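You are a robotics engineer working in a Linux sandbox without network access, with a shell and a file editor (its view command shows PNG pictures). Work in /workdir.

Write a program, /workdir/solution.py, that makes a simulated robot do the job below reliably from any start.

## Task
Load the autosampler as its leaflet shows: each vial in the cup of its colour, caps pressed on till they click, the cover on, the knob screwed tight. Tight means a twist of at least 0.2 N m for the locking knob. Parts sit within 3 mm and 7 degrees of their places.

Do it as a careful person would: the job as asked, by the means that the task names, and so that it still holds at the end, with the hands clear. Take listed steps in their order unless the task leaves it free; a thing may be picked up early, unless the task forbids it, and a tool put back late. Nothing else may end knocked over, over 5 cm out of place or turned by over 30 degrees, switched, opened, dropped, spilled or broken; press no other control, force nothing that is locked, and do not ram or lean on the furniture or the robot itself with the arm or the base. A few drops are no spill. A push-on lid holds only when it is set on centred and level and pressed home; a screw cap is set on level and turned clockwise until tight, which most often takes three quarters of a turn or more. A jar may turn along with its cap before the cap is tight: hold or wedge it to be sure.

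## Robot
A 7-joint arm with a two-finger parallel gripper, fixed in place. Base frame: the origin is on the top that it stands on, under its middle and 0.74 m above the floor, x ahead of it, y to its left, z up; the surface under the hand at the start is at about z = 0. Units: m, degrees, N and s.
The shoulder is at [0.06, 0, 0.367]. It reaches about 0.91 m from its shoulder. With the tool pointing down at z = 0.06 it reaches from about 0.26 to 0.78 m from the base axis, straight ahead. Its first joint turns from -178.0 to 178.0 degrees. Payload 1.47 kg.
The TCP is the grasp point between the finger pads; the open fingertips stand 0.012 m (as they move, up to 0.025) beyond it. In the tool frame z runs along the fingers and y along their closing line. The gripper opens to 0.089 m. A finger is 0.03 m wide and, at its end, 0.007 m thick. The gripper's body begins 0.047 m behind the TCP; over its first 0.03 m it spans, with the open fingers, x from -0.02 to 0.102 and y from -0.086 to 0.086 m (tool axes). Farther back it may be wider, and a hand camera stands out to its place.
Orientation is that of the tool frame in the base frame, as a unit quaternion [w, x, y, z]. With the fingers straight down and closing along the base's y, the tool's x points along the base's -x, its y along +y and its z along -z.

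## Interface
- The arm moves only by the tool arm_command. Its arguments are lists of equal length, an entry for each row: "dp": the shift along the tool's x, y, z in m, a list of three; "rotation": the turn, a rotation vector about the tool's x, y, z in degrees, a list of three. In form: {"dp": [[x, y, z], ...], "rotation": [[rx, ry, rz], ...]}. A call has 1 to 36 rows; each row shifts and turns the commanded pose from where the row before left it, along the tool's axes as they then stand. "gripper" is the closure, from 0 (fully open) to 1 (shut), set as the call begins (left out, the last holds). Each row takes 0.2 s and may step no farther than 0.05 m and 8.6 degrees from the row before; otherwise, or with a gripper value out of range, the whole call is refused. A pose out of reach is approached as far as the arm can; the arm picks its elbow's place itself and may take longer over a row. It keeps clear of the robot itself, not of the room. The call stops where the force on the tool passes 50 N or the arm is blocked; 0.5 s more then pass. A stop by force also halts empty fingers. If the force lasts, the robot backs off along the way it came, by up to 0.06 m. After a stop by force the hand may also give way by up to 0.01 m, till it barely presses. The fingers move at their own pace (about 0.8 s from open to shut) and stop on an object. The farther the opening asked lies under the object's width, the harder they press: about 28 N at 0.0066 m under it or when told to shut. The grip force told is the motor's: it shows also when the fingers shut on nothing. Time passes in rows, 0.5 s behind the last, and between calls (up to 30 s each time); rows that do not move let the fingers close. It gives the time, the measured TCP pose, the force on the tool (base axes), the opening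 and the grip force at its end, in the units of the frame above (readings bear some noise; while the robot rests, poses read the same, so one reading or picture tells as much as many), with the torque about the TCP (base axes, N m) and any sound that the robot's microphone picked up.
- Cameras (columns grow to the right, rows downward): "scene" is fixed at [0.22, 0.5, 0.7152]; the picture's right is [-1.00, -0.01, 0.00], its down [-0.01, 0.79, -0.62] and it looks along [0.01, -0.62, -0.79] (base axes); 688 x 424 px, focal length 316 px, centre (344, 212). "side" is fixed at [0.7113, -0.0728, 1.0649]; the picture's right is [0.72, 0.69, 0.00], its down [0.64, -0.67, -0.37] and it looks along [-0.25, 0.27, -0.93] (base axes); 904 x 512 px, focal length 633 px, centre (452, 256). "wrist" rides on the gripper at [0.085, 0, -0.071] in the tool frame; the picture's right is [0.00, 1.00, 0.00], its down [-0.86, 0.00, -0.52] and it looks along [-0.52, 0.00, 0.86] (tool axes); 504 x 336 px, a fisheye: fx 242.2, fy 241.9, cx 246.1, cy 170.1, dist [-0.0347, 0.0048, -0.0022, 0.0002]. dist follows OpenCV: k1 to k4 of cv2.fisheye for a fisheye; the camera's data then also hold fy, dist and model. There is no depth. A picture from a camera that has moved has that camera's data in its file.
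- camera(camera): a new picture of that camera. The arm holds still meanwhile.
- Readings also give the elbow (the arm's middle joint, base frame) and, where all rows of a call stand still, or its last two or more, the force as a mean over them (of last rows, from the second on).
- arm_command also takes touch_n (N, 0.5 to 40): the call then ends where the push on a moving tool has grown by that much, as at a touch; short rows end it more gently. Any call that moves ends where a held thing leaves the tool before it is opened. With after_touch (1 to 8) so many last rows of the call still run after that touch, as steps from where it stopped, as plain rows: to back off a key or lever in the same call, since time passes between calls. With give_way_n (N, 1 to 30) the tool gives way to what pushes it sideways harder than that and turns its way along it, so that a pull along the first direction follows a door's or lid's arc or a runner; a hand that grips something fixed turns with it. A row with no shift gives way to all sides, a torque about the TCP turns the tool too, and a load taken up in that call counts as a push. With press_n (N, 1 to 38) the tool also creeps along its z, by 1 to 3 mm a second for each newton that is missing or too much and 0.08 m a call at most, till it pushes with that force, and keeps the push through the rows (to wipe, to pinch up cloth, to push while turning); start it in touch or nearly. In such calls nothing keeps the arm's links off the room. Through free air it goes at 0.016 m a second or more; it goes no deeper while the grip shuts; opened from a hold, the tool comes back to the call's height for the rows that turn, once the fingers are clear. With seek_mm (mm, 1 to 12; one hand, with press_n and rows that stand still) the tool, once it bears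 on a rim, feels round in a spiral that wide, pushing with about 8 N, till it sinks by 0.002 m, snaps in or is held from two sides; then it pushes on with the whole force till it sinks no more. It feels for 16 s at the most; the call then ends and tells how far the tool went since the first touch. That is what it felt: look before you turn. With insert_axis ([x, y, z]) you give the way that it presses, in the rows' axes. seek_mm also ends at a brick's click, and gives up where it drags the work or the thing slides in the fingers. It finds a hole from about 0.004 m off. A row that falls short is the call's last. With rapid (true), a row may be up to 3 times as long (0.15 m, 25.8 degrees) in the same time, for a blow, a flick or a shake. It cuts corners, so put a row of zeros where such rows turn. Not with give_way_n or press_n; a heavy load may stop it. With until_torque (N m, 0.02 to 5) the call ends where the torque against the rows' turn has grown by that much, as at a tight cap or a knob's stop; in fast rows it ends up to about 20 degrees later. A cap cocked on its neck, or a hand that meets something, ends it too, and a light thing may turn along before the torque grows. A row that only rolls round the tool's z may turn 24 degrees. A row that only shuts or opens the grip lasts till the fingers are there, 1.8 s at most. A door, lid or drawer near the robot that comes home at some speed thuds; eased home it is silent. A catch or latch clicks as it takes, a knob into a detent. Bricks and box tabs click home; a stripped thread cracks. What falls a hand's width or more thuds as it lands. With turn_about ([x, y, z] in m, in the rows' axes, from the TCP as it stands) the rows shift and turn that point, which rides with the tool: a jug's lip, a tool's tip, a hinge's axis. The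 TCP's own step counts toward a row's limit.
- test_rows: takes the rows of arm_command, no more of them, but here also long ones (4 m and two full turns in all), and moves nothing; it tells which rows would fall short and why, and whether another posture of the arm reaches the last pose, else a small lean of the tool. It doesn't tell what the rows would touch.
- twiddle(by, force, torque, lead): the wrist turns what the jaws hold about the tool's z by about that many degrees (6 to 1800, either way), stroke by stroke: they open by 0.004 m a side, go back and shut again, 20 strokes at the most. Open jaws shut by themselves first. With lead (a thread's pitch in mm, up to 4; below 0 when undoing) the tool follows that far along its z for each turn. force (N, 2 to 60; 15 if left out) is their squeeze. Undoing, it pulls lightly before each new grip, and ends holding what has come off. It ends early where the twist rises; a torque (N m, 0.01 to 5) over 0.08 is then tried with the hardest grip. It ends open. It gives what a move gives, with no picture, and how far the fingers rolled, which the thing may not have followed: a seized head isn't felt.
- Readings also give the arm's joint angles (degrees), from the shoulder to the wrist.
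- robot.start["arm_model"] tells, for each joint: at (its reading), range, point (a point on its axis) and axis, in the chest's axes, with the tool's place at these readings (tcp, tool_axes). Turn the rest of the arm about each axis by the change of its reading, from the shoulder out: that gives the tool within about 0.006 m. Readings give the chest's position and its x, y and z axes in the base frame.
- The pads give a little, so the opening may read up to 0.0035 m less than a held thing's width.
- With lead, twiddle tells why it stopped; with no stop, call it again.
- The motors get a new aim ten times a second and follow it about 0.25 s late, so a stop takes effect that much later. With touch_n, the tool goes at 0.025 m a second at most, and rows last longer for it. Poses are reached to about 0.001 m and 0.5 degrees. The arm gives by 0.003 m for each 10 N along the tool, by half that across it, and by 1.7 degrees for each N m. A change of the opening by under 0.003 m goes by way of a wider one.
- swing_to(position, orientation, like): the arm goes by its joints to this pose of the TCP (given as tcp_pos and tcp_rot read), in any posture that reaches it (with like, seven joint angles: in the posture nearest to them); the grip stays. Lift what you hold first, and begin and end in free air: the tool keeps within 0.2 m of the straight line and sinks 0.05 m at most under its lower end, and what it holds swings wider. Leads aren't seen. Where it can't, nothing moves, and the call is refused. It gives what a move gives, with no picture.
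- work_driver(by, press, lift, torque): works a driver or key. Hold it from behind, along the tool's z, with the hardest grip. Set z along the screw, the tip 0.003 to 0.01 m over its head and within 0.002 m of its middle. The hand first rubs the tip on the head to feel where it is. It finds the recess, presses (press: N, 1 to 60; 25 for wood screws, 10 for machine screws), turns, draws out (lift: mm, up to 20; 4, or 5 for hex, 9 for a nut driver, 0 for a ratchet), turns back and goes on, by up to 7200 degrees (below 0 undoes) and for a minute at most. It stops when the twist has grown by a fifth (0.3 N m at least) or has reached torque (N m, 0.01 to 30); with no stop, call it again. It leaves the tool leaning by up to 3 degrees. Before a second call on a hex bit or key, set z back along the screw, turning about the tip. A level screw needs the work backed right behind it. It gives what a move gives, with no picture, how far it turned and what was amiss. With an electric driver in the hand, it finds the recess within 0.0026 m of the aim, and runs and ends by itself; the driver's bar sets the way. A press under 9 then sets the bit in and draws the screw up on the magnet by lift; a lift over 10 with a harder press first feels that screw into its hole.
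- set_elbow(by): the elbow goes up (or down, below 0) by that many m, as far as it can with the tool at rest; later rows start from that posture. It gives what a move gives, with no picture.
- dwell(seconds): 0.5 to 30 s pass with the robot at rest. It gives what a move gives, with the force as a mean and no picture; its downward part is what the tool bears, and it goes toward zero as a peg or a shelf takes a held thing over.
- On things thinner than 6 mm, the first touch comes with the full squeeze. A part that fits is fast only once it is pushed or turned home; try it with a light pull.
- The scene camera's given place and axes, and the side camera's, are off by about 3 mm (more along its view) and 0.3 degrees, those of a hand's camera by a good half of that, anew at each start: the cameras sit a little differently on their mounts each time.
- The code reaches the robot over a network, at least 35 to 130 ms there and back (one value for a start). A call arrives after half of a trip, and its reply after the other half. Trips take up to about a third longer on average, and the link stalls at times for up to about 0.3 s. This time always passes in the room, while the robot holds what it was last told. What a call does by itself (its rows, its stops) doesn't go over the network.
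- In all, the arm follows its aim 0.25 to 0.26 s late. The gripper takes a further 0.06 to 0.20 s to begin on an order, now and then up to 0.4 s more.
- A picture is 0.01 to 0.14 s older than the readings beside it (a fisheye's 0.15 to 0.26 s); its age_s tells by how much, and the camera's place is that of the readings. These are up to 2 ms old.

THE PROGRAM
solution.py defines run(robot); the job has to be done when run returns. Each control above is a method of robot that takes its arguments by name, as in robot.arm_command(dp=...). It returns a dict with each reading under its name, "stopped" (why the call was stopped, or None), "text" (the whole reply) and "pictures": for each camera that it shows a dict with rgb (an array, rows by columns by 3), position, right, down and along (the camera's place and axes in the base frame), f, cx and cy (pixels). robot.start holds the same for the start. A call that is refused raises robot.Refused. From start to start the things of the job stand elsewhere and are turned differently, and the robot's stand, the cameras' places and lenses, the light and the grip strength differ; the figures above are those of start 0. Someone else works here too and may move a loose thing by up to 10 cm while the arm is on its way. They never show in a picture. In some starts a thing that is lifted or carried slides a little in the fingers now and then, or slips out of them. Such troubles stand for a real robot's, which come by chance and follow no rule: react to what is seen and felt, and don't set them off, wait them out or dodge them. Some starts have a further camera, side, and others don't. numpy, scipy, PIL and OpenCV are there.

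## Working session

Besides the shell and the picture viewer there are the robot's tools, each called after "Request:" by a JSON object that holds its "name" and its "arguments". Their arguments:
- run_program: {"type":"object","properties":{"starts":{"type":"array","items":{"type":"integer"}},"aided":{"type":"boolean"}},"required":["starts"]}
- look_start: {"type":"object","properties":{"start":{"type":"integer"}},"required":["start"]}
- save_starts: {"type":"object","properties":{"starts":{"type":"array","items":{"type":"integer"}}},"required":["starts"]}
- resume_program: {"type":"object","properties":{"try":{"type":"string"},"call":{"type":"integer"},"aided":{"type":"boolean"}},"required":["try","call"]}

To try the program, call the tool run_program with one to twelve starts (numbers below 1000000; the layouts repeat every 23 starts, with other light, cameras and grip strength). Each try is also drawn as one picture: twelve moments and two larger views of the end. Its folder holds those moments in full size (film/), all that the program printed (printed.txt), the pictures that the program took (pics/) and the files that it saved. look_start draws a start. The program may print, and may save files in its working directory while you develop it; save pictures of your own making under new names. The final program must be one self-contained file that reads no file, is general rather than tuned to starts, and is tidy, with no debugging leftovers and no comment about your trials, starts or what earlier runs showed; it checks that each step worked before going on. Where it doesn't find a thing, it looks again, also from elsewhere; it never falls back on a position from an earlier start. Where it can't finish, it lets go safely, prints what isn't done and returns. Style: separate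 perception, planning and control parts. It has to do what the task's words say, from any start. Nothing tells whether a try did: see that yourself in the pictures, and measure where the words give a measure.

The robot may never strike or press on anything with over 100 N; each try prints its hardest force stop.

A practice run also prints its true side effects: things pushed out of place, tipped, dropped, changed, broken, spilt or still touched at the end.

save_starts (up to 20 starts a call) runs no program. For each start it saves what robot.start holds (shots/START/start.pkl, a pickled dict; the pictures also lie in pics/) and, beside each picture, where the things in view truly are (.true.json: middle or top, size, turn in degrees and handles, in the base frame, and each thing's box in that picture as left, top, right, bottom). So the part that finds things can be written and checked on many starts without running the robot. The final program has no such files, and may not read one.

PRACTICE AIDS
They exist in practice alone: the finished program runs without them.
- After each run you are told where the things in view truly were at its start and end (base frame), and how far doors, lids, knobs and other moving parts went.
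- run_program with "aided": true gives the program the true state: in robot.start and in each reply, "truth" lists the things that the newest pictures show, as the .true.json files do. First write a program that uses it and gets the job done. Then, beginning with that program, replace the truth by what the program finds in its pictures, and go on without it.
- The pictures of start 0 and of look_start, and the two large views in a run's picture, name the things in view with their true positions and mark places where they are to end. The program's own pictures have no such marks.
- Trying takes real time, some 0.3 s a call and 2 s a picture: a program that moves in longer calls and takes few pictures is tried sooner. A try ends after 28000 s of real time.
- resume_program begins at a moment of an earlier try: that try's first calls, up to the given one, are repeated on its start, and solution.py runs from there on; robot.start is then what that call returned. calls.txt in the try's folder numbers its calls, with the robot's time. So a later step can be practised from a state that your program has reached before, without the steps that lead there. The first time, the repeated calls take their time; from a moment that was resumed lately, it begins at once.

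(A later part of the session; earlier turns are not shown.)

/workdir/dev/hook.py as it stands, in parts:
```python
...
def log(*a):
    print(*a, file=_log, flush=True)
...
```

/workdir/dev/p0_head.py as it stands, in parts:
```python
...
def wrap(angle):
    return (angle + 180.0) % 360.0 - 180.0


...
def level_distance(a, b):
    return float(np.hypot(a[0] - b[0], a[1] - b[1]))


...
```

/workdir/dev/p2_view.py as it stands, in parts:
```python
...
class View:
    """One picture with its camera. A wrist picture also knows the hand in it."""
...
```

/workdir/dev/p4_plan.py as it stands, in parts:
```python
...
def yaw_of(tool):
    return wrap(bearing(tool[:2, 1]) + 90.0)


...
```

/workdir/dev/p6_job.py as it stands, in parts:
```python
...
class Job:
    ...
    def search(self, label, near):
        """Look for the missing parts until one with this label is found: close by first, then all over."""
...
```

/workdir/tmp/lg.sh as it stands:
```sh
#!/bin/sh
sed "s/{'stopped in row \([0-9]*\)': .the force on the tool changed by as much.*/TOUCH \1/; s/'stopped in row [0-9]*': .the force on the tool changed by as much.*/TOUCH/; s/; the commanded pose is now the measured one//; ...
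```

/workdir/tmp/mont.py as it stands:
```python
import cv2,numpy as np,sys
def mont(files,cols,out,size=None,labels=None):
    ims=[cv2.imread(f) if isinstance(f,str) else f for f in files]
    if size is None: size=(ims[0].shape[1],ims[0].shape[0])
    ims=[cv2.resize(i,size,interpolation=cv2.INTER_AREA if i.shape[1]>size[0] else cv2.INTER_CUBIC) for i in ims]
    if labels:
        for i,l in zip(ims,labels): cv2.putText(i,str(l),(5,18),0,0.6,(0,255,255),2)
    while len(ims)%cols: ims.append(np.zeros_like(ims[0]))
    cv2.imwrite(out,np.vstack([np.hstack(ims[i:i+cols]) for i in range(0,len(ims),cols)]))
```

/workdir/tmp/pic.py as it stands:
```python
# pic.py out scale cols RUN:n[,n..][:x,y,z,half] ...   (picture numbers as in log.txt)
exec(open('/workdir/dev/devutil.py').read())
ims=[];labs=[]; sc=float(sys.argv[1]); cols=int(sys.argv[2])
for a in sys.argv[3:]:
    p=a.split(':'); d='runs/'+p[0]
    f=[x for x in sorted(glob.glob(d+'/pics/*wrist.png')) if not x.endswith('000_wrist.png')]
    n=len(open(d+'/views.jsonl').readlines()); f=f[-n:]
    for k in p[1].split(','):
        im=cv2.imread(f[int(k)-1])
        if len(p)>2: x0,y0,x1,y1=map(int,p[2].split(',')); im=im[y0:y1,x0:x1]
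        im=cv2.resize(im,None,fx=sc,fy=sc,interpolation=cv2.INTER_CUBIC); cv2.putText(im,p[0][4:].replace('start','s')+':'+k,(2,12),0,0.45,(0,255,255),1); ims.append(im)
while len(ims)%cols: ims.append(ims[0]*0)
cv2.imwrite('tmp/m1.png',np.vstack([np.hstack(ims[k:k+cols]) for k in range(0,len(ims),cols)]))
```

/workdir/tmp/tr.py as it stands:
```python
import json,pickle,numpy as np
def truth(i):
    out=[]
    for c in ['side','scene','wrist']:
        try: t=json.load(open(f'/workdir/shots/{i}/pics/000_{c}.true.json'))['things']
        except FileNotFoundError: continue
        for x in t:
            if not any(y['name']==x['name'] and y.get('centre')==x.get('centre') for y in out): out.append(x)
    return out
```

```bash
cd /workdir && grep -n "picture 6[0-4]\|picture 7[6-9]\|picture 8[0-3]\|SLOT\|TROUBLE" runs/020_start3/log.txt | cut -c1-120 | tail -40; python3 tmp/pic.py 1 3 020_start3:62,63,64,78,79,80,81,82,83
```

```text
36:SLOT carousel
60:SLOT white vial at cup 1
90:SLOT brown vial at cup 2
107:SLOT yellow vial at cup 3
124:SLOT green vial at cup 4
142:SLOT purple vial at cup 5
160:SLOT orange vial at cup 6
177:SLOT teal vial at cup 7
194:SLOT brown vial at cup 8
211:SLOT white cap at cup 1
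230:SLOT red cap at cup 2
249:SLOT blue cap at cup 3
267:SLOT blue cap at cup 4
286:SLOT blue cap at cup 5
293:  #235 picture 60 rerr [ 0.5  0.7 -0.5] pose-aim [ 0.5 -0.1 -0.3]
295:  #237 picture 61 rerr [ 0.5  0.7 -0.3] pose-aim [-0.1 -0.1 -0. ]
305:SLOT blue cap at cup 6
308:  #245 picture 62 rerr [ 0.6  0.6 -0.2] pose-aim [ 0.7 -1.   1.2]
314:TROUBLE the fingers did not close on it
315:SLOT blue cap at cup 6
319:  #254 picture 63 rerr [ 0.5  0.9 -0.1] pose-aim [ 1.   0.8 -0.6]
323:  #258 picture 64 rerr [ 0.6  0.7 -0.1] pose-aim [1.1 1.  0.1]
335:SLOT blue cap at cup 7
357:  #287 picture 76 rerr [0.1 0.6 0.1] pose-aim [1.1 0.6 0.9]
359:  #289 picture 77 rerr [0.4 0.4 0. ] pose-aim [0.9 0.8 0.1]
362:  #292 picture 78 rerr [ 0.4  0.5 -0. ] pose-aim [-0.1 -1.2  0.3]
366:  #296 picture 79 rerr [ 0.6  0.6 -0.1] pose-aim [ 0.3 -0.7  0.4]
368:TROUBLE it slipped out of the fingers
369:SLOT blue cap at cup 7
371:  #299 picture 80 rerr [0.5 0.7 0. ] pose-aim [0.4 0.4 0.8]
373:  #301 picture 81 rerr [ 0.2  0.7 -0.2] pose-aim [-0.1 -0.3  0. ]
376:  #304 picture 82 rerr [ 0.5  0.8 -0. ] pose-aim [-0.4  0.7  0.1]
380:  #308 picture 83 rerr [ 0.2  0.7 -0.1] pose-aim [-0.7  0.3  0.2]
411:TROUBLE it does not go in
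416:SLOT blue cap at cup 7
454:TROUBLE it does not go in
459:SLOT blue cap at cup 7
500:TROUBLE it does not go in
```

View /workdir/tmp/m1.png

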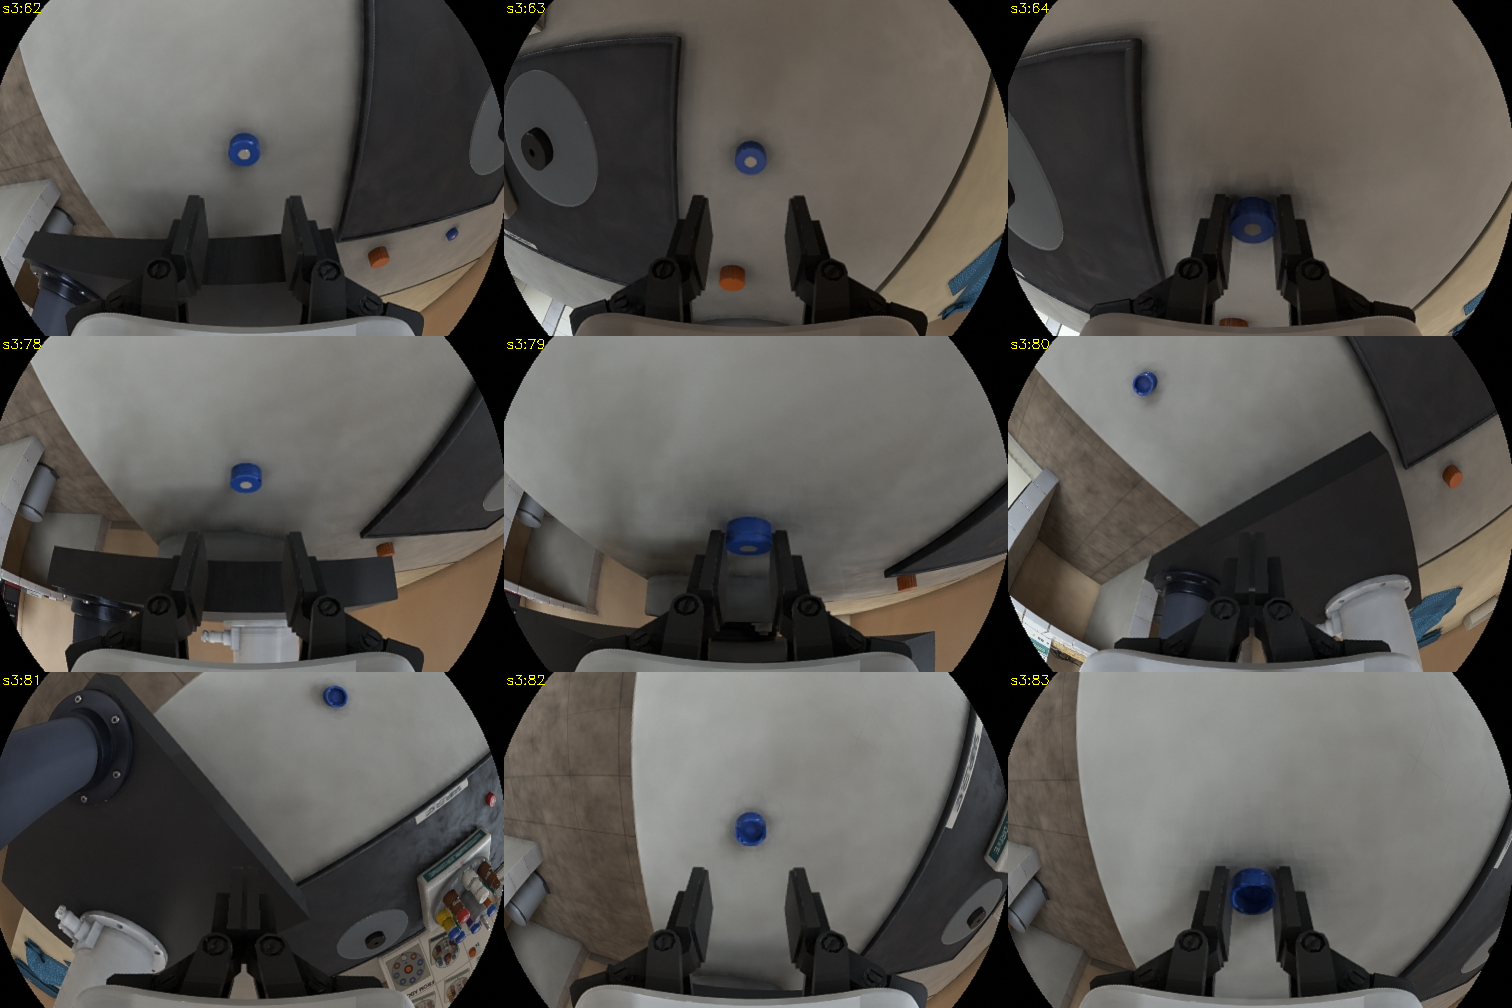

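```bash
cd /workdir && sh tmp/lg.sh runs/020_start3 330 | sed -n '305,314p;357,392p'; ls runs/020_start3; cat runs/020_start3/printed.txt | head -20
```

```text
SLOT blue cap at cup 6
 #243 534.2 n1 {'gripper': 0.545} -> [435.4 454.4 162.3] r4 t0.4 F [ 0.2 -0.1 -0. ] g40.3/0 q3=15 
 #244 540.3 n27 -> [ 86.5 249.2 99.7] r-1 t-7.6 F [ 0.2 -0.1 0. ] g40.3/0 q3=38 
 #245 picture 62 rerr [ 0.6 0.6 -0.2] pose-aim [ 0.7 -1. 1.2]
 #246 542.3 n7 -> [ 84.7 244.5 75.4] r-1 t-7.6 F [ 0.1 -0.1 0.2] g40.3/0 q3=35 
 #247 545.5 n13 {'touch_n': 4.0} -> [ 85.8 240.4 29.9] r-1 t-7.6 F [ 0.1 -0.1 -0.1] g40.3/0 q3=10 
 #248 546.6 n1 {'gripper': 1.0} -> [ 85.8 240.4 29.9] r-1 t-7.6 F [-0.1 -0.2 0.2] g0.0/19 q3=10 
 #249 547.8 n1 {'gripper': 0.547} -> [ 85.8 240.4 29.9] r-1 t-7.6 F [ 0.2 0. -0.1] g39.7/0 q3=10 
 #250 550.5 n11 -> [ 87. 249.6 98.5] r-1 t-7.6 F [0.2 0.1 0.2] g39.7/0 q3=41 
TROUBLE the fingers did not close on it
 #287 picture 76 rerr [0.1 0.6 0.1] pose-aim [1.1 0.6 0.9]
 #288 633.7 n17 -> [413.2 87.1 241.8] r-28 t-0.3 F [-0.1 0. 0. ] g33.2/0 q3=-28 
 #289 picture 77 rerr [0.4 0.4 0. ] pose-aim [0.9 0.8 0.1]
 #290 640.1 n1 {'gripper': 0.545} -> [413.6 86.9 241.7] r-28 t-0.3 F [ 0.2 -0. -0.4] g40.2/0 q3=-28 
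 #291 646.3 n28 -> [ 27.9 259.3 92.8] r-7 t-29.9 F [-0.4 -0. -0.2] g40.2/0 q3=6 
 #292 picture 78 rerr [ 0.4 0.5 -0. ] pose-aim [-0.1 -1.2 0.3]
 #293 648.4 n7 -> [ 28.2 246. 71.7] r-7 t-29.9 F [ 0.2 -0.1 0.1] g40.2/0 q3=6 
 #294 651.5 n13 {'touch_n': 4.0} -> [ 28.4 224.7 32.3] r-8 t-29.9 F [-0.1 0.2 -0.4] g40.2/0 q3=6 
 #295 652.7 n1 {'gripper': 1.0} -> [ 28.4 224.6 32.3] r-8 t-29.9 F [-0.1 -0.1 -0.1] g23.6/25 q3=6 
 #296 picture 79 rerr [ 0.6 0.6 -0.1] pose-aim [ 0.3 -0.7 0.4]
 #297 657.2 n24 -> [ 33.5 355.9 88. ] r-4 t-30.0 F [-0.2 -0.1 -0.2] g0.0/19 q3=5 {'stopped in row 20': 'the held thing left the tool'}
TROUBLE it slipped out of the fingers
SLOT blue cap at cup 7
 #298 661.4 n18 -> [ 46.6 245.8 179.2] r-40 t-10.0 F [ 0. -0.1 0.5] g0.0/19 q3=6 
 #299 picture 80 rerr [0.5 0.7 0. ] pose-aim [0.4 0.4 0.8]
 #300 666.3 n21 -> [ 28.5 220.8 181.2] r45 t-0.1 F [ 0.1 0.2 -0. ] g0.0/19 q3=-5 
 #301 picture 81 rerr [ 0.2 0.7 -0.2] pose-aim [-0.1 -0.3 0. ]
 #302 668.0 n1 {'gripper': 0.545} -> [ 28.2 220.8 180.9] r45 t-0.1 F [ 0. 0.2 -0.2] g40.0/0 q3=-5 
 #303 672.0 n17 -> [ -6.8 358.4 97. ] r-3 t-0.2 F [ 0.3 -0.4 0.4] g40.0/0 q3=1 
 #304 picture 82 rerr [ 0.5 0.8 -0. ] pose-aim [-0.4 0.7 0.1]
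 #305 674.1 n7 -> [ -5.6 357.4 72.1] r-3 t-0.2 F [0.3 0. 0.1] g40.0/0 q3=1 
 #306 677.2 n13 {'touch_n': 4.0} -> [ -6. 358.2 27.3] r-3 t-0.2 F [0.1 0.2 0. ] g40.0/0 q3=0 
 #307 678.4 n1 {'gripper': 1.0} -> [ -6. 358.1 27.4] r-3 t-0.2 F [ 0.1 -0.2 0.3] g23.3/26 q3=0 
 #308 picture 83 rerr [ 0.2 0.7 -0.1] pose-aim [-0.7 0.3 0.2]
 #309 685.3 n31 -> [373.7 512.6 143.1] r3 t-0.2 F [ 0.1 -0.1 -0.5] g23.3/26 q3=-11 
 #310 picture 84 rerr [ 0.6 0.9 -0.2] pose-aim [ 0.3 0.7 -0.3]
held blue cap was [-0.7 0.4 27.3] d [ 0.5 -0.1 0.1] rot [-0. 4.3 0. ] score 0.52
 before 0.5
carousel carousel was [375.4 451. 48. ] d [ 0. -0. 0.] rot [0. 0. 0.4] score 0.00
 #311 686.6 n3 -> [373.6 512.1 138.7] r3 t-0.2 F [ 0.2 0. -0. ] g23.3/26 q3=-13 
 #312 687.8 n7 {'touch_n': 3.0} -> [373.1 512.6 135.2] r3 t-0.2 F [ 0.3 -0.1 -0.4] g23.3/26 q3=-13 TOUCH 3
 #313 689.0 n6 {'touch_n': 7.0} -> [373.7 513.6 135.2] r3 t-0.2 F [ 0.4 -0.1 0.7] g23.3/26 q3=-13 TOUCH 3
 #314 706.2 n3 {'press_n': 8.0, 'seek_mm': 4.0} -> [374.5 515.4 134.9] r3 t0.5 F [ 0. -0.3 8. ] g23.3/26 q3=-11 {'the tool went since the first touch': [0.0001, 0.0008, -0.0002]}
 #315 707.5 n4 -> [372.7 513.7 137.1] r3 t-0.1 F [0.1 0.2 0. ] g23.3/26 q3=-11 
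 #316 710.4 n11 -> [373.9 511.8 143.1] r3 t-0.2 F [-0.1 0. 0.2] g23.3/26 q3=-11 
 #317 picture 85 rerr [0.5 0.9 0.1] pose-aim [0.2 0.1 0.2]
calls.txt
film
film.png
log.txt
pics
printed.txt
solution.py
views.jsonl
blue cap at cup 6: the fingers did not close on it
blue cap at cup 7: it slipped out of the fingers
blue cap at cup 7: it does not go in
blue cap at cup 7: it does not go in
blue cap at cup 7: it does not go in
```

```bash
cd /workdir && python3 - <<'E'
import json
for l in list(open('runs/020_start3/views.jsonl'))[60:84]:
    m=json.loads(l)
    t=m['truth'] or []
    print(m['call'], [(x['name'],[round(v,3) for v in x.get('centre',x.get('top',[]))]) for x in t if 'cap' in x['name'] and x.get('centre',[0,0,1])[2]<0.05])
print(t[:3])
E
```

```text
237 [('snap cap', [0.253, 0.568, 0.012]), ('snap cap', [0.084, 0.24, 0.006]), ('snap cap', [0.41, 0.042, 0.006])]
245 [('snap cap', [0.253, 0.568, 0.012]), ('snap cap', [0.084, 0.24, 0.006]), ('snap cap', [0.41, 0.042, 0.006])]
254 [('snap cap', [0.253, 0.568, 0.012]), ('snap cap', [0.028, 0.221, 0.006]), ('snap cap', [0.41, 0.042, 0.006])]
258 [('snap cap', [0.253, 0.568, 0.012]), ('snap cap', [0.028, 0.221, 0.006]), ('snap cap', [0.41, 0.044, 0.006])]
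260 [('snap cap', [0.253, 0.568, 0.012]), ('snap cap', [0.028, 0.221, 0.006])]
267 [('snap cap', [0.253, 0.568, 0.012]), ('snap cap', [0.028, 0.221, 0.006])]
269 [('snap cap', [0.253, 0.568, 0.012]), ('snap cap', [0.028, 0.221, 0.006])]
271 [('snap cap', [0.253, 0.568, 0.012]), ('snap cap', [0.028, 0.221, 0.006])]
273 [('snap cap', [0.253, 0.568, 0.012]), ('snap cap', [0.028, 0.221, 0.006])]
275 [('snap cap', [0.253, 0.568, 0.012]), ('snap cap', [0.028, 0.221, 0.006])]
277 [('snap cap', [0.253, 0.568, 0.012]), ('snap cap', [0.028, 0.221, 0.006])]
279 [('snap cap', [0.253, 0.568, 0.012]), ('snap cap', [0.028, 0.221, 0.006])]
281 [('snap cap', [0.253, 0.568, 0.012]), ('snap cap', [0.028, 0.221, 0.006])]
283 [('snap cap', [0.253, 0.568, 0.012]), ('snap cap', [0.028, 0.221, 0.006])]
285 [('snap cap', [0.253, 0.568, 0.012]), ('snap cap', [0.028, 0.221, 0.006])]
287 [('snap cap', [0.253, 0.568, 0.012]), ('snap cap', [0.028, 0.221, 0.006])]
289 [('snap cap', [0.253, 0.568, 0.012]), ('snap cap', [0.028, 0.221, 0.006])]
292 [('snap cap', [0.253, 0.568, 0.012]), ('snap cap', [0.028, 0.221, 0.006])]
296 [('snap cap', [0.253, 0.568, 0.012]), ('snap cap', [0.028, 0.221, 0.006])]
299 [('snap cap', [0.253, 0.568, 0.012]), ('snap cap', [-0.006, 0.357, 0.006])]
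301 [('snap cap', [0.253, 0.568, 0.012]), ('snap cap', [-0.006, 0.357, 0.006])]
304 [('snap cap', [0.253, 0.568, 0.012]), ('snap cap', [-0.006, 0.357, 0.006])]
308 [('snap cap', [0.253, 0.568, 0.012]), ('snap cap', [-0.007, 0.357, 0.006])]
310 [('snap cap', [0.253, 0.568, 0.012])]
[{'name': 'vial carousel', 'centre': [0.375, 0.451, 0.081], 'size': [0.156, 0.156, 0.066], 'yaw': -88.0, 'tilt': 0, 'foot_top_z': [0.048, 0.114]}, {'name': 'blank vial', 'centre': [0.315, 0.449, 0.082], 'size': [0.022, 0.022, 0.052], 'yaw': 119.0, 'tilt': 0, 'foot_top_z': [0.056, 0.108]}, {'name': 'standard vial', 'centre': [0.331, 0.492, 0.082], 'size': [0.022, 0.022, 0.052], 'yaw': -48.0, 'tilt': 0, 'foot_top_z': [0.056, 0.108]}]
```

```bash
cd /workdir && sh tmp/lg.sh runs/020_start4 250 | sed -n '36,90p'; python3 tmp/pic.py 1 3 020_start4:16,17,18,19,20,21
```

```text
SLOT carousel
 #35 112.4 n1 {'gripper': 0.431} -> [ 126.7 -357.8 240.7] r-57 t-0.2 F [ 0. -0.1 0. ] g50.6/0 q3=-28 
 #36 118.2 n26 -> [ 698.1 -344.5 135.6] r-2 t7.5 F [-0. -0.4 -0. ] g50.6/0 q3=0 
 #37 picture 16 rerr [ 1.2 -0.2 -0.4] pose-aim [ 0.2 0.7 -0.2]
 #38 120.3 n7 -> [ 700.8 -347.2 110.5] r-2 t7.5 F [-0.2 0.2 -0. ] g50.6/0 q3=0 
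 #39 123.4 n13 {'touch_n': 4.0} -> [ 706.2 -348.9 65.4] r-2 t7.5 F [-0.2 0.2 0.2] g50.6/0 q3=0 
 #40 124.6 n1 {'gripper': 1.0} -> [ 705.8 -349.4 65.5] r-2 t7.5 F [-0.3 -0.4 0.4] g32.6/28 q3=0 
 #41 picture 17 rerr [ 1.2 -0.5 -0.2] pose-aim [-0.1 -0.1 -0.1]
 #42 130.4 n25 -> [ 501.5 -324.8 209.8] r6 t7.5 F [ 0.1 0.2 -2.6] g32.6/28 q3=0 
 #43 picture 18 rerr [ 1.2 -0.1 -0.1] pose-aim [ 0.4 0.5 -1.3]
held carousel was [-7.7 -0.1 59.2] d [-0. 0. 0.1] rot [-0. -0.2 0. ] score 0.72
 before 0.72
 #44 132.0 n3 -> [ 501.7 -324.2 208.2] r6 t7.5 F [-0.2 -0. -2.8] g32.6/28 q3=0 
 #45 135.3 n25 {'touch_n': 3.0} -> [ 501.7 -325.8 152.8] r6 t7.5 F [-0.7 0.9 -1.1] g32.5/28 q3=0 TOUCH 14
 #46 136.4 n14 {'touch_n': 7.0} -> [ 501.6 -325.7 152.6] r6 t7.5 F [ 0.3 0.2 -3.2] g32.5/28 q3=0 TOUCH 3
 #47 140.6 n3 {'press_n': 8.0, 'seek_mm': 4.0} -> [ 501.1 -325.3 118.9] r7 t7.7 F [-0.7 0.4 0.3] g32.5/28 q3=0 {'the tool went since the first touch': [-0.0008, 0.0005, -0.0339], 'stopped in row 3': 'it sank and bears again, or is held from two sides
 #48 143.8 n13 -> [ 501. -325.2 211.2] r7 t7.7 F [-0.1 -0.1 -2.4] g31.6/28 q3=0 
 #49 146.2 n9 -> [ 500.8 -325.2 212.5] r6 t7.8 F [-0.2 0.1 -2.4] g31.6/29 q3=0 
 #50 picture 19 rerr [ 1.2 -0.3 -0.3] pose-aim [-0.1 -0.5 0.4]
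held carousel was [-7.7 -0.1 59.2] d [-0.3 0.1 -0.5] rot [-0.1 -1. 0.7] score 0.29
 before 0.24
 #51 148.1 n4 -> [ 501.2 -325.5 207.4] r6 t7.7 F [ 0.2 0.2 -2.4] g31.6/28 q3=0 
 #52 152.0 n25 {'touch_n': 3.0} -> [ 500.8 -325.6 136.3] r6 t7.7 F [-0.6 0.3 -3. ] g31.6/28 q3=0 TOUCH 17
 #53 153.7 n10 {'touch_n': 7.0} -> [ 501.3 -325.5 121. ] r6 t7.7 F [-0.1 0.3 -3.1] g31.6/28 q3=0 TOUCH 6
 #54 170.7 n3 {'press_n': 8.0, 'seek_mm': 4.0} -> [ 501.2 -324.9 120.5] r7 t7.6 F [-0.1 -1.3 5.1] g31.1/28 q3=0 {'the tool went since the first touch': [0.0, 0.0004, -0.0004]}
 #55 173.8 n13 -> [ 507.7 -317.8 207.3] r7 t7.4 F [ 0.2 -0. -2.5] g31.1/28 q3=0 
 #56 176.5 n10 -> [ 500.5 -324.5 211.2] r6 t7.4 F [ 0.1 0. -2.7] g31.1/28 q3=-1 
 #57 picture 20 rerr [ 1. -0.3 0. ] pose-aim [-0.5 0.3 -0.1]
held carousel was [-7.7 -0.1 59.2] d [-0.8 -0.2 -0.1] rot [-0. -1.1 0.2] score 0.22
 before 0.2
 #58 178.1 n3 -> [ 500.6 -325. 208.1] r6 t7.4 F [-0.1 -0.1 -2.4] g31.1/28 q3=-1 
 #59 181.3 n25 {'touch_n': 3.0} -> [ 500.9 -325.3 155.7] r6 t7.4 F [ 0.7 -0.3 -3.2] g31.1/28 q3=-1 TOUCH 13
 #60 183.8 n14 {'touch_n': 7.0} -> [ 501.1 -325.3 121.8] r6 t7.4 F [ 0.6 0.6 -1.8] g31.1/28 q3=-1 TOUCH 10
 #61 197.2 n3 {'press_n': 8.0, 'seek_mm': 4.0} -> [ 500.5 -325.2 120.8] r6 t7.4 F [0.5 0.4 5.4] g31.1/28 q3=0 {'the tool went since the first touch': [-0.0003, 0.0, -0.0008], 'stopped in row 3': 'it sank and bears again, or is held from two sides'}
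 #62 200.3 n13 -> [ 501.7 -325. 212.6] r6 t7.5 F [-0.1 0.1 -2.5] g31.1/28 q3=-1 
TROUBLE it does not go in
 #63 205.7 n23 -> [ 700.5 -285.5 91.5] r-6 t7.7 F [-0.2 0.1 -3. ] g31.1/28 q3=-1 
 #64 207.7 n9 {'touch_n': 2.0} -> [ 700.9 -286.4 66.1] r-6 t7.7 F [-0.2 0.2 -2.3] g31.1/28 q3=-1 TOUCH 7
 #65 209.0 n1 {'gripper': 0.51} -> [ 701.8 -286.7 66.2] r-6 t7.8 F [ 0.2 0.1 -0.8] g43.2/0 q3=-1 
 #66 211.4 n9 -> [ 701.7 -285.9 112.2] r-6 t7.8 F [-0.2 -0.1 0.2] g43.2/0 q3=-1 
SLOT carousel
 #67 212.5 n1 {'gripper': 0.431} -> [ 701.7 -285.9 112.1] r-6 t7.8 F [-0.1 -0.1 0.2] g50.1/0 q3=-1 
 #68 215.1 n10 -> [ 700.8 -287.1 134.5] r-6 t0.3 F [ 0.1 -0.2 0.1] g50.1/0 q3=0 
 #69 picture 21 rerr [ 1.2 -0.3 -0.1] pose-aim [-0.1 -0.4 0.2]
 #70 217.2 n7 -> [ 702.7 -287.8 108.9] r-6 t0.3 F [ 0.2 -0.1 0.2] g50.1/0 q3=0 
 #71 220.3 n13 {'touch_n': 4.0} -> [ 702.8 -286.6 64.3] r-6 t0.3 F [ 0.2 0.1 -0. ] g50.1/0 q3=0 
 #72 221.5 n1 {'gripper': 1.0} -> [ 702.7 -286.8 64.4] r-6 t0.3 F [-0.2 -0.2 0.2] g31.3/28 q3=0 
 #73 picture 22 rerr [ 1. -0.2 -0.2] pose-aim [-0.2 -0.3 0.2]
 #74 227.3 n25 -> [ 500.6 -324.4 209.4] r9 t0.7 F [-0.2 0.5 -2.5] g31.3/28 q3=-3 
 #75 picture 23 rerr [ 0.9 -0.2 -0.3] pose-aim [-0.6 0.6 -0.8]
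held carousel was [-0.7 0. 58.3] d [-0.9 -0.1 6.4] rot [-0. -0.9 0.9] score 0.44
 before 0.27
 #76 229.1 n4 -> [ 501.4 -325.2 211.9] r10 t1.2 F [ 0.2 -0.2 -2.9] g31.3/28 q3=-3 
 #77 232.2 n24 {'touch_n': 3.0} -> [ 501.2 -325.7 160.6] r10 t1.7 F [ 0.3 0.3 -2.6] g31.3/28 q3=-3 TOUCH 13
 #78 233.4 n14 {'touch_n': 7.0} -> [ 500.9 -326. 159.8] r10 t1.4 F [ 0.4 -0.2 -2.7] g31.3/28 q3=-3 TOUCH 3
```

View /workdir/tmp/m1.png

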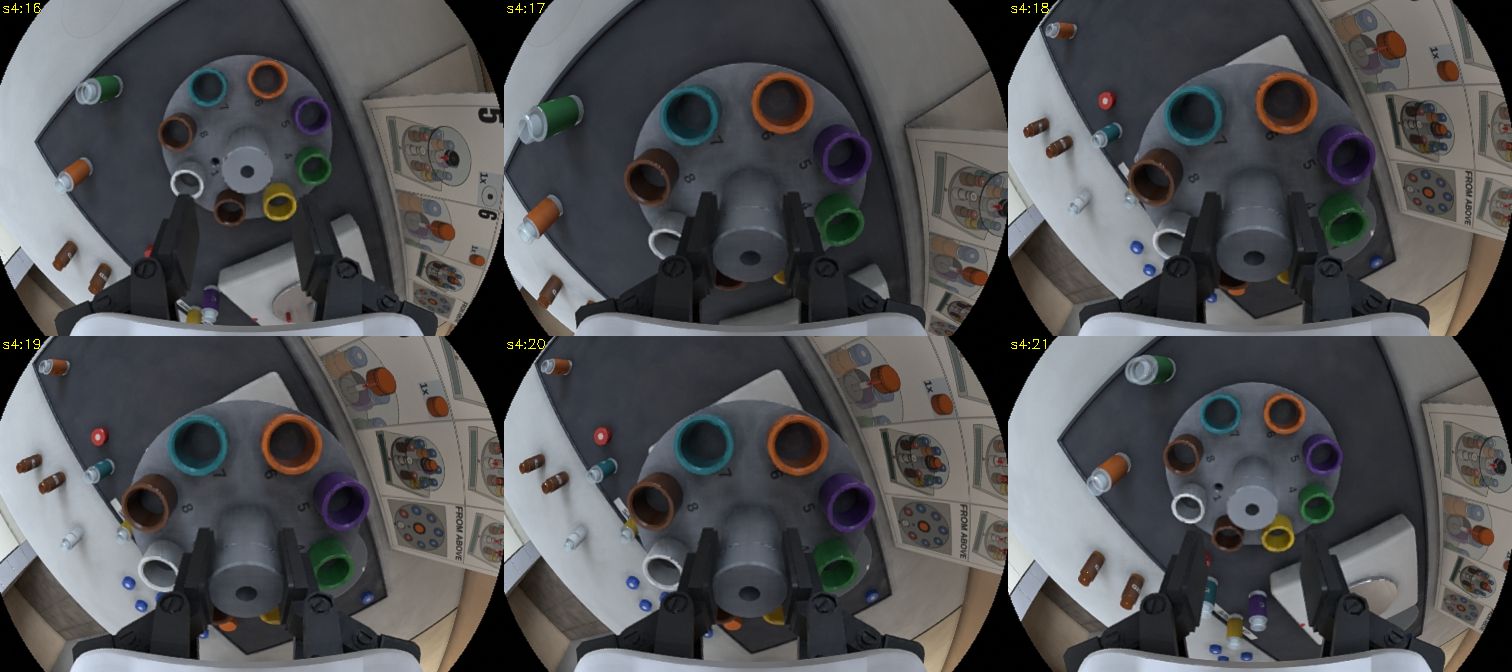

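```bash
cd /workdir && cat > tmp/f1.py <<'E'
exec(open('/workdir/dev/devutil.py').read())
import re
for d in ['019_start0']+[f'020_start{i}' for i in (1,2,3,4,5,6,7,21)]:
    meta=[json.loads(l) for l in open('runs/'+d+'/views.jsonl')]
    f=[x for x in sorted(glob.glob('runs/'+d+'/pics/*wrist.json')) if not x.endswith('000_wrist.json')]
    for k,(m,x) in enumerate(zip(meta,f)):
        if m['gap']<0.02 or not m['truth']: continue
        p=json.load(open(x)); p['rgb']=np.zeros((2,2,3)); v=View(p,m['gap']); t=v.tool
        for o in m['truth']:
            if o['name'] in('vial carousel','carousel cover') and level_distance(o['centre'],t[:3,3])<0.012 and abs(m['gap']-(0.032 if o['name'][0]=='v' else 0.0405))<0.0025:
                print(d,k+1,o['name'],'gap %.1f'%(m['gap']*1e3),'rel yaw %.1f'%wrap(yaw_of(t)-o['yaw']),'tilt',o['tilt'], 'z',o['centre'][2])
E
OMP_NUM_THREADS=1 python3 tmp/f1.py; sh tmp/lg.sh runs/020_start5 230 | grep -B14 -A3 "sounds \[\]"
```

```text
019_start0 17 vial carousel gap 33.7 rel yaw 52.6 tilt 0 z 0.039
019_start0 18 vial carousel gap 33.7 rel yaw 53.1 tilt 0 z 0.187
019_start0 74 carousel cover gap 41.8 rel yaw 37.9 tilt 0 z 0.015
019_start0 75 carousel cover gap 41.8 rel yaw 38.3 tilt 0 z 0.161
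020_start1 17 vial carousel gap 33.3 rel yaw 142.5 tilt 0 z 0.039
020_start1 18 vial carousel gap 33.3 rel yaw 142.4 tilt 0 z 0.184
020_start3 17 vial carousel gap 31.6 rel yaw 112.2 tilt 0 z 0.039
020_start3 18 vial carousel gap 31.2 rel yaw 112.7 tilt 0 z 0.18
020_start4 17 vial carousel gap 32.6 rel yaw 150.0 tilt 0 z 0.039
020_start4 18 vial carousel gap 32.6 rel yaw 150.0 tilt 0 z 0.183
020_start4 19 vial carousel gap 31.6 rel yaw 157.0 tilt 0 z 0.185
020_start4 20 vial carousel gap 31.1 rel yaw 157.8 tilt 1 z 0.184
020_start4 22 vial carousel gap 31.3 rel yaw 157.1 tilt 0 z 0.039
020_start4 23 vial carousel gap 31.3 rel yaw 158.0 tilt 0 z 0.177
020_start5 17 vial carousel gap 32.0 rel yaw 25.0 tilt 0 z 0.039
020_start5 18 vial carousel gap 31.1 rel yaw 22.5 tilt 0 z 0.185
020_start5 74 carousel cover gap 41.7 rel yaw 37.0 tilt 0 z 0.015
020_start5 75 carousel cover gap 41.7 rel yaw 37.0 tilt 0 z 0.161
020_start5 80 vial carousel gap 29.6 rel yaw 44.8 tilt 0 z 0.081
020_start6 17 vial carousel gap 33.7 rel yaw 142.3 tilt 0 z 0.039
020_start6 18 vial carousel gap 33.7 rel yaw 141.9 tilt 0 z 0.186
020_start7 17 vial carousel gap 31.1 rel yaw 157.4 tilt 0 z 0.039
020_start7 18 vial carousel gap 31.1 rel yaw 157.3 tilt 0 z 0.186
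020_start7 72 carousel cover gap 38.8 rel yaw 22.2 tilt 0 z 0.015
020_start7 73 carousel cover gap 38.8 rel yaw 21.8 tilt 0 z 0.161
020_start21 17 vial carousel gap 31.3 rel yaw 157.4 tilt 0 z 0.039
020_start21 18 vial carousel gap 31.3 rel yaw 157.4 tilt 0 z 0.185
 #266 572.6 n7 -> [651.9 95.1 71.1] r-2 t0.4 F [ 0.3 -0.1 0.3] g40.5/0 q3=5 
 #267 575.8 n13 {'touch_n': 4.0} -> [651.7 95.2 25.9] r-2 t0.4 F [ 0.2 -0.2 0.3] g40.5/0 q3=4 
 #268 577.2 n1 {'gripper': 1.0} -> [651.7 95.2 25.8] r-2 t0.4 F [ 0.1 -0.2 0. ] g23.7/28 q3=4 
 #269 picture 68 rerr [ 0.7 -0.6 0. ] pose-aim [ 0.4 -0.1 -0.5]
 #270 584.5 n32 -> [392.3 376. 140.8] r-4 t0.9 F [-0.1 -0. -0.4] g23.7/28 q3=20 
 #271 picture 69 rerr [ 0.6 -0.2 -0.1] pose-aim [ 0.7 0.8 -1.1]
held blue cap was [-0.8 0.3 26.2] d [-2.1 -0.1 2. ] rot [ 0. -0.7 -0. ] score 0.50
 before 0.46
carousel carousel was [451. 374.7 48. ] d [ 0. -0.1 0. ] rot [0. 0. 0.2] score 0.59
 #272 585.9 n3 -> [392.1 376.5 136.7] r-4 t0.9 F [-0. -0.3 -0.1] g23.7/28 q3=20 
 #273 587.1 n7 {'touch_n': 3.0} -> [391.9 376.9 134.1] r-4 t0.9 F [-1.2 -0.5 0.8] g23.7/28 q3=20 TOUCH 3
 #274 588.6 n6 {'touch_n': 7.0} -> [393. 377.5 129.9] r-4 t0.8 F [-0.4 -1. 0.7] g23.7/28 q3=19 TOUCH 5
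 #275 590.2 n5 {'press_n': 12.0} -> [394.6 378.8 126.9] r-4 t1.0 F [-1.6 -2.3 8.9] g23.7/28 q3=19 
 #276 591.8 n5 {'press_n': 18.0} -> [394.9 379.8 126.5] r-4 t1.3 F [-3.9 -4.5 16.6] g23.7/28 q3=19 
sounds []
 #277 593.7 n1 {'gripper': 0.624} -> [395.2 379.9 127.3] r-4 t1.3 F [-0. 0. 0.] g33.6/0 q3=19 
 #278 596.1 n9 -> [392.9 377.8 161.4] r-4 t1.3 F [-0.2 -0.2 -0.3] g33.6/0 q3=21 
SLOT red cap at cup 8
```

```bash
cd /workdir && cat > tmp/f2.py <<'E'
import re,glob,sys,numpy as np
for d in sys.argv[1:]:
    L=open(d+'/log.txt').read().split('SLOT ')
    for s in L:
        if 'cap at' not in s[:30] or 'sounds' not in s: continue
        ls=s.split('\n'); i=[k for k,l in enumerate(ls) if l.startswith('held')][-1]
        hz=float(re.search(r'was \[\s*(\S+)\s+(\S+)\s+(\S+?)\s*\]',ls[i]).group(3))
        out=[];p0=None
        for l in ls[i:]:
            m=re.search(r'#\d+ \S+ \S+ n\d+ (\{.*?\})? ?-> \[(.*?)\] r(\S+) t(\S+) F \[(.*?)\]',l)
            if l.startswith('sounds'): break
            if not m: continue
            p=np.array(m.group(2).split(),float);F=np.array(m.group(5).split(),float)
            if p0 is None: p0=p; u=(p[:2]-[60,0])/np.linalg.norm(p[:2]-[60,0]); v=np.array([-u[1],u[0]]); continue
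            o=m.group(1) or ''
            out.append('%s z%.1f d(%.1f,%.1f) F(%.0f,%.0f,%.0f)%s'%(re.sub(r"[{}' ]|ouch_n|ress_n|eek_mm|\.0",'',o).replace(':',''),p[2]-hz,(p-p0)[:2]@u,(p-p0)[:2]@v,F[:2]@u,F[:2]@v,F[2],' SNAP' if 'snap' in l else ''))
        print(d[-7:],'|'.join(out))
E
python3 tmp/f2.py runs/019_start0 runs/020_start{3,5,7}
```

```text
_start0 t3 z107.3 d(0.6,-0.2) F(-0,-0,-1)|p8,s4 z100.6 d(0.8,0.3) F(-1,-1,4) SNAP
_start0 t3 z98.9 d(0.2,-0.5) F(-1,-1,-0) SNAP
_start0 t3 z99.4 d(0.3,-0.4) F(0,-0,1) SNAP
_start0 t3 z99.1 d(0.8,-0.1) F(-2,-1,1) SNAP
_start0 t3 z105.4 d(1.2,1.1) F(1,-0,-1) SNAP
_start0 t3 z104.2 d(1.4,1.4) F(-0,-0,-0)|p12 z96.8 d(3.3,-0.6) F(-2,-1,7) SNAP
_start0 t3 z99.9 d(0.6,-0.4) F(-1,0,-0) SNAP
_start0 t3 z99.0 d(1.2,0.2) F(0,0,0) SNAP
_start3 t3 z99.4 d(-0.3,0.5) F(-1,-0,1)|p12 z97.5 d(0.7,0.3) F(-4,0,10) SNAP
_start3 t3 z105.3 d(0.6,-0.9) F(1,0,-0)|p12 z98.2 d(1.2,-0.4) F(-4,1,9) SNAP
_start3 t3 z99.6 d(-0.3,0.7) F(-1,-0,1) SNAP
_start3 t3 z105.3 d(0.3,0.4) F(-0,0,0)|p12 z97.8 d(1.8,0.5) F(-1,-0,6) SNAP
_start3 t3 z104.8 d(0.7,0.2) F(-0,1,1)|p12 z98.6 d(2.6,0.5) F(-3,-1,8) SNAP
_start3 t3 z106.7 d(0.9,-0.2) F(0,-0,0)|t7 z100.1 d(0.6,-1.0) F(0,-1,3) SNAP
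_start5 t3 z106.4 d(-0.7,0.1) F(-0,0,-0)|t7 z101.3 d(0.4,0.0) F(-1,-0,2)|p12 z99.8 d(0.8,-0.1) F(-4,-1,10) SNAP
_start5 t3 z106.5 d(0.8,-0.3) F(1,-1,1)|t7 z99.7 d(0.4,-0.6) F(-2,0,4) SNAP
_start5 t3 z99.1 d(-0.5,0.7) F(-0,1,-0) SNAP
_start5 t3 z105.3 d(0.8,0.0) F(1,0,0)|p12 z98.7 d(2.1,-0.2) F(-1,0,7) SNAP
_start5 t3 z100.7 d(0.6,0.5) F(-0,-1,-0) SNAP
_start5 t3 z100.1 d(0.4,-0.8) F(-0,1,-0) SNAP
_start5 t3 z107.9 d(0.2,0.4) F(-1,1,1)|t7 z103.7 d(1.3,-0.0) F(-1,-0,1)|p12 z100.7 d(3.4,-0.4) F(-3,-0,9)|p18 z100.3 d(4.3,0.1) F(-6,-0,17)
_start5 t3 z100.4 d(0.8,0.1) F(0,0,0) SNAP
_start7 t3 z100.3 d(1.0,-0.1) F(-1,-1,1)|p12 z98.6 d(1.4,0.2) F(-4,-0,10) SNAP
_start7 t3 z107.0 d(0.3,-0.3) F(1,0,1)|t7 z106.1 d(-0.2,-0.4) F(0,0,0)|p8,s4 z100.3 d(-0.3,-0.3) F(-2,-0,5) SNAP
_start7 t3 z106.5 d(1.0,-0.8) F(-1,1,1)|t7 z99.2 d(0.4,-0.1) F(-1,1,6) SNAP
_start7 t3 z106.3 d(1.0,-0.8) F(0,-0,-0)|t7 z99.9 d(1.6,-0.6) F(-1,-0,5) SNAP
_start7 t3 z99.8 d(-0.1,0.1) F(-0,0,-1) SNAP
_start7 t3 z106.1 d(0.2,-0.2) F(-1,-0,0)|t7 z104.3 d(0.6,-0.3) F(0,-1,-0) SNAP
_start7 t3 z106.4 d(-0.5,-0.1) F(-0,1,1)|t7 z100.1 d(-0.4,0.1) F(-1,0,4) SNAP
_start7 t3 z106.5 d(0.0,-0.4) F(-0,1,-0)|t7 z100.0 d(1.0,0.3) F(-3,-0,6) SNAP
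```

```bash
cd /workdir && sh tmp/lg.sh runs/020_start2 200 | sed -n '28,50p'; cat tmp/d3.py; cat tmp/d1.py; cat tmp/tr.py
```

```text
 #28 70.5 n26 -> [226.7 144.6 241. ] r56 t-0.1 F [-0. 0.2 0.1] g88.7/0 q3=0 
 #29 picture 13 rerr [-0.1 1. 0. ] pose-aim [-0.4 0.4 -0.4]
 #30 75.7 n22 -> [ 198.4 -145.1 234.3] r45 t-9.8 F [ 0.1 0.1 -0.4] g88.7/0 q3=-19 
 #31 picture 14 rerr [-0.3 0.9 0. ] pose-aim [-0.5 0.4 -0.3]
 #32 81.6 n26 -> [ 109.1 -194.8 234.5] r-45 t-10.0 F [-0.1 0. -0. ] g88.7/0 q3=-32 
 #33 picture 15 rerr [-0.3 0.6 -0.2] pose-aim [ 0. -0. -0.4]
survey [('carousel', np.float64(0.73)), ('cover', 0.9), ('white cap', 0.89), ('blue cap', 0.89), ('red cap', 0.86), ('orange knob', 0.86), ('blue cap', 0.85), ('red cap', 0.85), ('blue cap', 0.8), ('b
SLOT carousel
 #34 112.9 n1 {'gripper': 0.431} -> [ 109.1 -195.1 234.2] r-45 t-10.0 F [-0.1 -0.4 -0.1] g51.0/0 q3=-32 
 #35 115.9 n11 -> [ 108.7 -195.7 299.3] r-45 t-10.0 F [0.1 0.2 0.3] g51.0/0 q3=-27 
TROUBLE the robot refused: it found no way there; nothing moved
SLOT carousel
 #36 116.8 n1 {'gripper': 0.431} -> [ 108.6 -195.6 299.2] r-45 t-10.0 F [-0. -0.1 0.1] g51.0/0 q3=-27 
 #37 118.2 n3 -> [ 108.6 -195.7 299.2] r-45 t-10.0 F [-0. -0.2 -0. ] g51.0/0 q3=-27 
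TROUBLE the robot refused: it found no way there; nothing moved
SLOT carousel
 #38 119.2 n1 {'gripper': 0.431} -> [ 108.6 -195.7 299.2] r-45 t-10.0 F [-0.2 0. -0.1] g51.0/0 q3=-27 
 #39 120.6 n3 -> [ 108.6 -195.6 300.2] r-45 t-10.0 F [0.1 0.2 0.2] g51.0/0 q3=-27 
TROUBLE the robot refused: it found no way there; nothing moved
SLOT carousel
 #40 121.6 n1 {'gripper': 0.431} -> [ 108.6 -195.6 300.1] r-45 t-10.0 F [ 0.1 0.1 -0.1] g51.0/0 q3=-27 
 #41 123.0 n3 -> [ 108.6 -195.6 300.1] r-45 t-10.0 F [0. 0.2 0.1] g51.0/0 q3=-27 
TROUBLE the robot refused: it found no way there; nothing moved
exec(open('/workdir/dev/devutil.py').read())
import multiprocessing as mp
R=pickle.load(open('tmp/scene.pkl','rb'))
class Rb: pass
def one(i):
    rb=Rb(); rb.start=pickle.load(open(f'shots/{i}/start.pkl','rb'))
    j=Job.__new__(Job); j.arm=Arm(rb); j.station,_,P=R[i]; j.loose=[Part(*p) for p in P]; j.fitted={}; j.carried=None
    out=[]; t=time.time(); cur=None
    for slot in SLOTS:
        part=min((p for p in j.loose if p.label==slot.label),key=lambda p:level_distance(p.middle,j.station[:3,3]))
        tool,lean=j.choose_grasp(part,j.seat(slot))
        r=level_distance(part.middle,SHOULDER)
        if tool is None: out.append(f'NOGRASP {part} r{r:.2f}'); j.loose.remove(part); part.pose=j.seat(slot); j.fitted[slot]=part; continue
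        g,c=widest_gap(j.surroundings(),tool,part)
        if cur is not None and plan_travel(j.arm.kinematics,j.surroundings(),cur,backed_off(tool,HOVER),hand_points(round(g,3))[::3]) is None: out.append(f'NOPATH to {part}')
        if abs(tilt_of(tool))>29 or c<0.005: out.append(f'{part} r{r:.2f} t{tilt_of(tool):.0f} c{c*1e3:.0f} {lean}')
        j.loose.remove(part); held=inverse(tool)@part.pose
        if lean is not None:
            if plan_travel(j.arm.kinematics,j.surroundings(),tool,tool_pose([0.45,0,0.15],0,tilt_of(tool)),np.concatenate([hand_points(0.023)[::3],apply(held,shape_points(part.shape))])) is None: out.append(f'NOWAYOUT {part}')
            sp=free_spots(j.station,j.parts(),part)
            if not sp: out.append('NOSPOT')
            part.pose=resting(part.shape,sp[0]); tool=grasp_pose(part,azimuth(sp[0]),0); held=inverse(tool)@part.pose
        rise=ENTRY[slot.kind]-HOME[slot.kind]+0.008
        rel=plan_release(j.arm.kinematics,j.surroundings(),part,held,[(0,j.seat(slot)@frame(rotation=turn(z=y))) for y in (EVERY_YAW if part.colour else [0])],rise)
        if rel is None: out.append(f'NOREL {slot}')
        else:
            body=np.concatenate([hand_points(0.023)[::3],apply(held,shape_points(part.shape))])
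            if plan_travel(j.arm.kinematics,j.surroundings(),tool,raised(rel,rise),body) is None: out.append(f'NOPATH with {part}')
            cur=raised(rel,0.045)
        part.pose=j.seat(slot); j.fitted[slot]=part
    print(i,'%.0fs'%(time.time()-t),'R%.2f'%level_distance(j.station[:3,3],SHOULDER),'; '.join(out),flush=True)
ids=[int(a) for a in sys.argv[1:]] or range(23)
with mp.Pool(2) as pool: pool.map(one,ids,1)
exec(open('/workdir/dev/devutil.py').read())
import multiprocessing as mp
cv2.setNumThreads(1)
NAME={'vial carousel':'carousel','carousel cover':'cover','snap cap':'cap'}
def one(i):
    V=load_run(f'data/s{i}'); t=time.time()
    st,sc=locate_station(rough_station(start_views(i)),V[:5]); M=inverse(V[0].given)@V[0].pose
    for v in V: v.pose=v.given@M
    P=Search(V,st,[],apply(st,[0,-0.1,0]),0.7).find(KIT); t1=time.time()-t
    st=calibrate(st,P,V); M=inverse(V[0].given)@V[0].pose
    miss=list(KIT); [miss.remove(p.label) for p in P]
    T=truth(i); errs=[]; bad=[]
    for p in P:
        if p.kind=='knob': continue
        c=[x for x in T if NAME.get(x['name'],'vial')==p.kind]
        x=min(c,key=lambda x:level_distance(x['centre'],p.middle),default=None); d=level_distance(x['centre'],p.middle) if x else 1
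        if d>0.03 and p.kind=='cap' and p.score>0.55: continue
        if d>0.003 or x['tilt']!=p.lean: bad.append((str(p),round(d,3),round(p.score,2),p.lean))
        else:
            errs.append(d)
            if p.kind=='vial' and (x['name']=='blank vial',x['name']=='standard vial')!=(p.colour=='white',p.colour=='brown'): bad.append(('COL',str(p)))
            if p.kind=='carousel': ye=wrap(bearing(p.pose[:2,0])-x['yaw'])
    e=inverse(true_station(i))@st
    print(i,'t %.0f %.0f'%(t1,time.time()-t),'st %.2f'%sc,np.round(e[:2,3]*1e3,1),round(bearing(e[:2,0]),1),'err %.1f'%(max(errs)*1e3),'cy %.1f'%locals().get('ye',99),'n',len(T),'min %.2f'%min(p.score for p in P),'miss',miss,'bad',bad,flush=True)
    return i,(st,M,[(p.kind,p.pose,p.score,p.colour) for p in P])
ids=[int(a) for a in sys.argv[1:]] or range(23)
with mp.Pool(2) as pool: R=dict(pool.map(one,ids,1))
if len(R)==23: pickle.dump(R,open('tmp/scene.pkl','wb'))
import json,pickle,numpy as np
def truth(i):
    out=[]
    for c in ['side','scene','wrist']:
        try: t=json.load(open(f'/workdir/shots/{i}/pics/000_{c}.true.json'))['things']
        except FileNotFoundError: continue
        for x in t:
            if not any(y['name']==x['name'] and y.get('centre')==x.get('centre') for y in out): out.append(x)
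    return out
```

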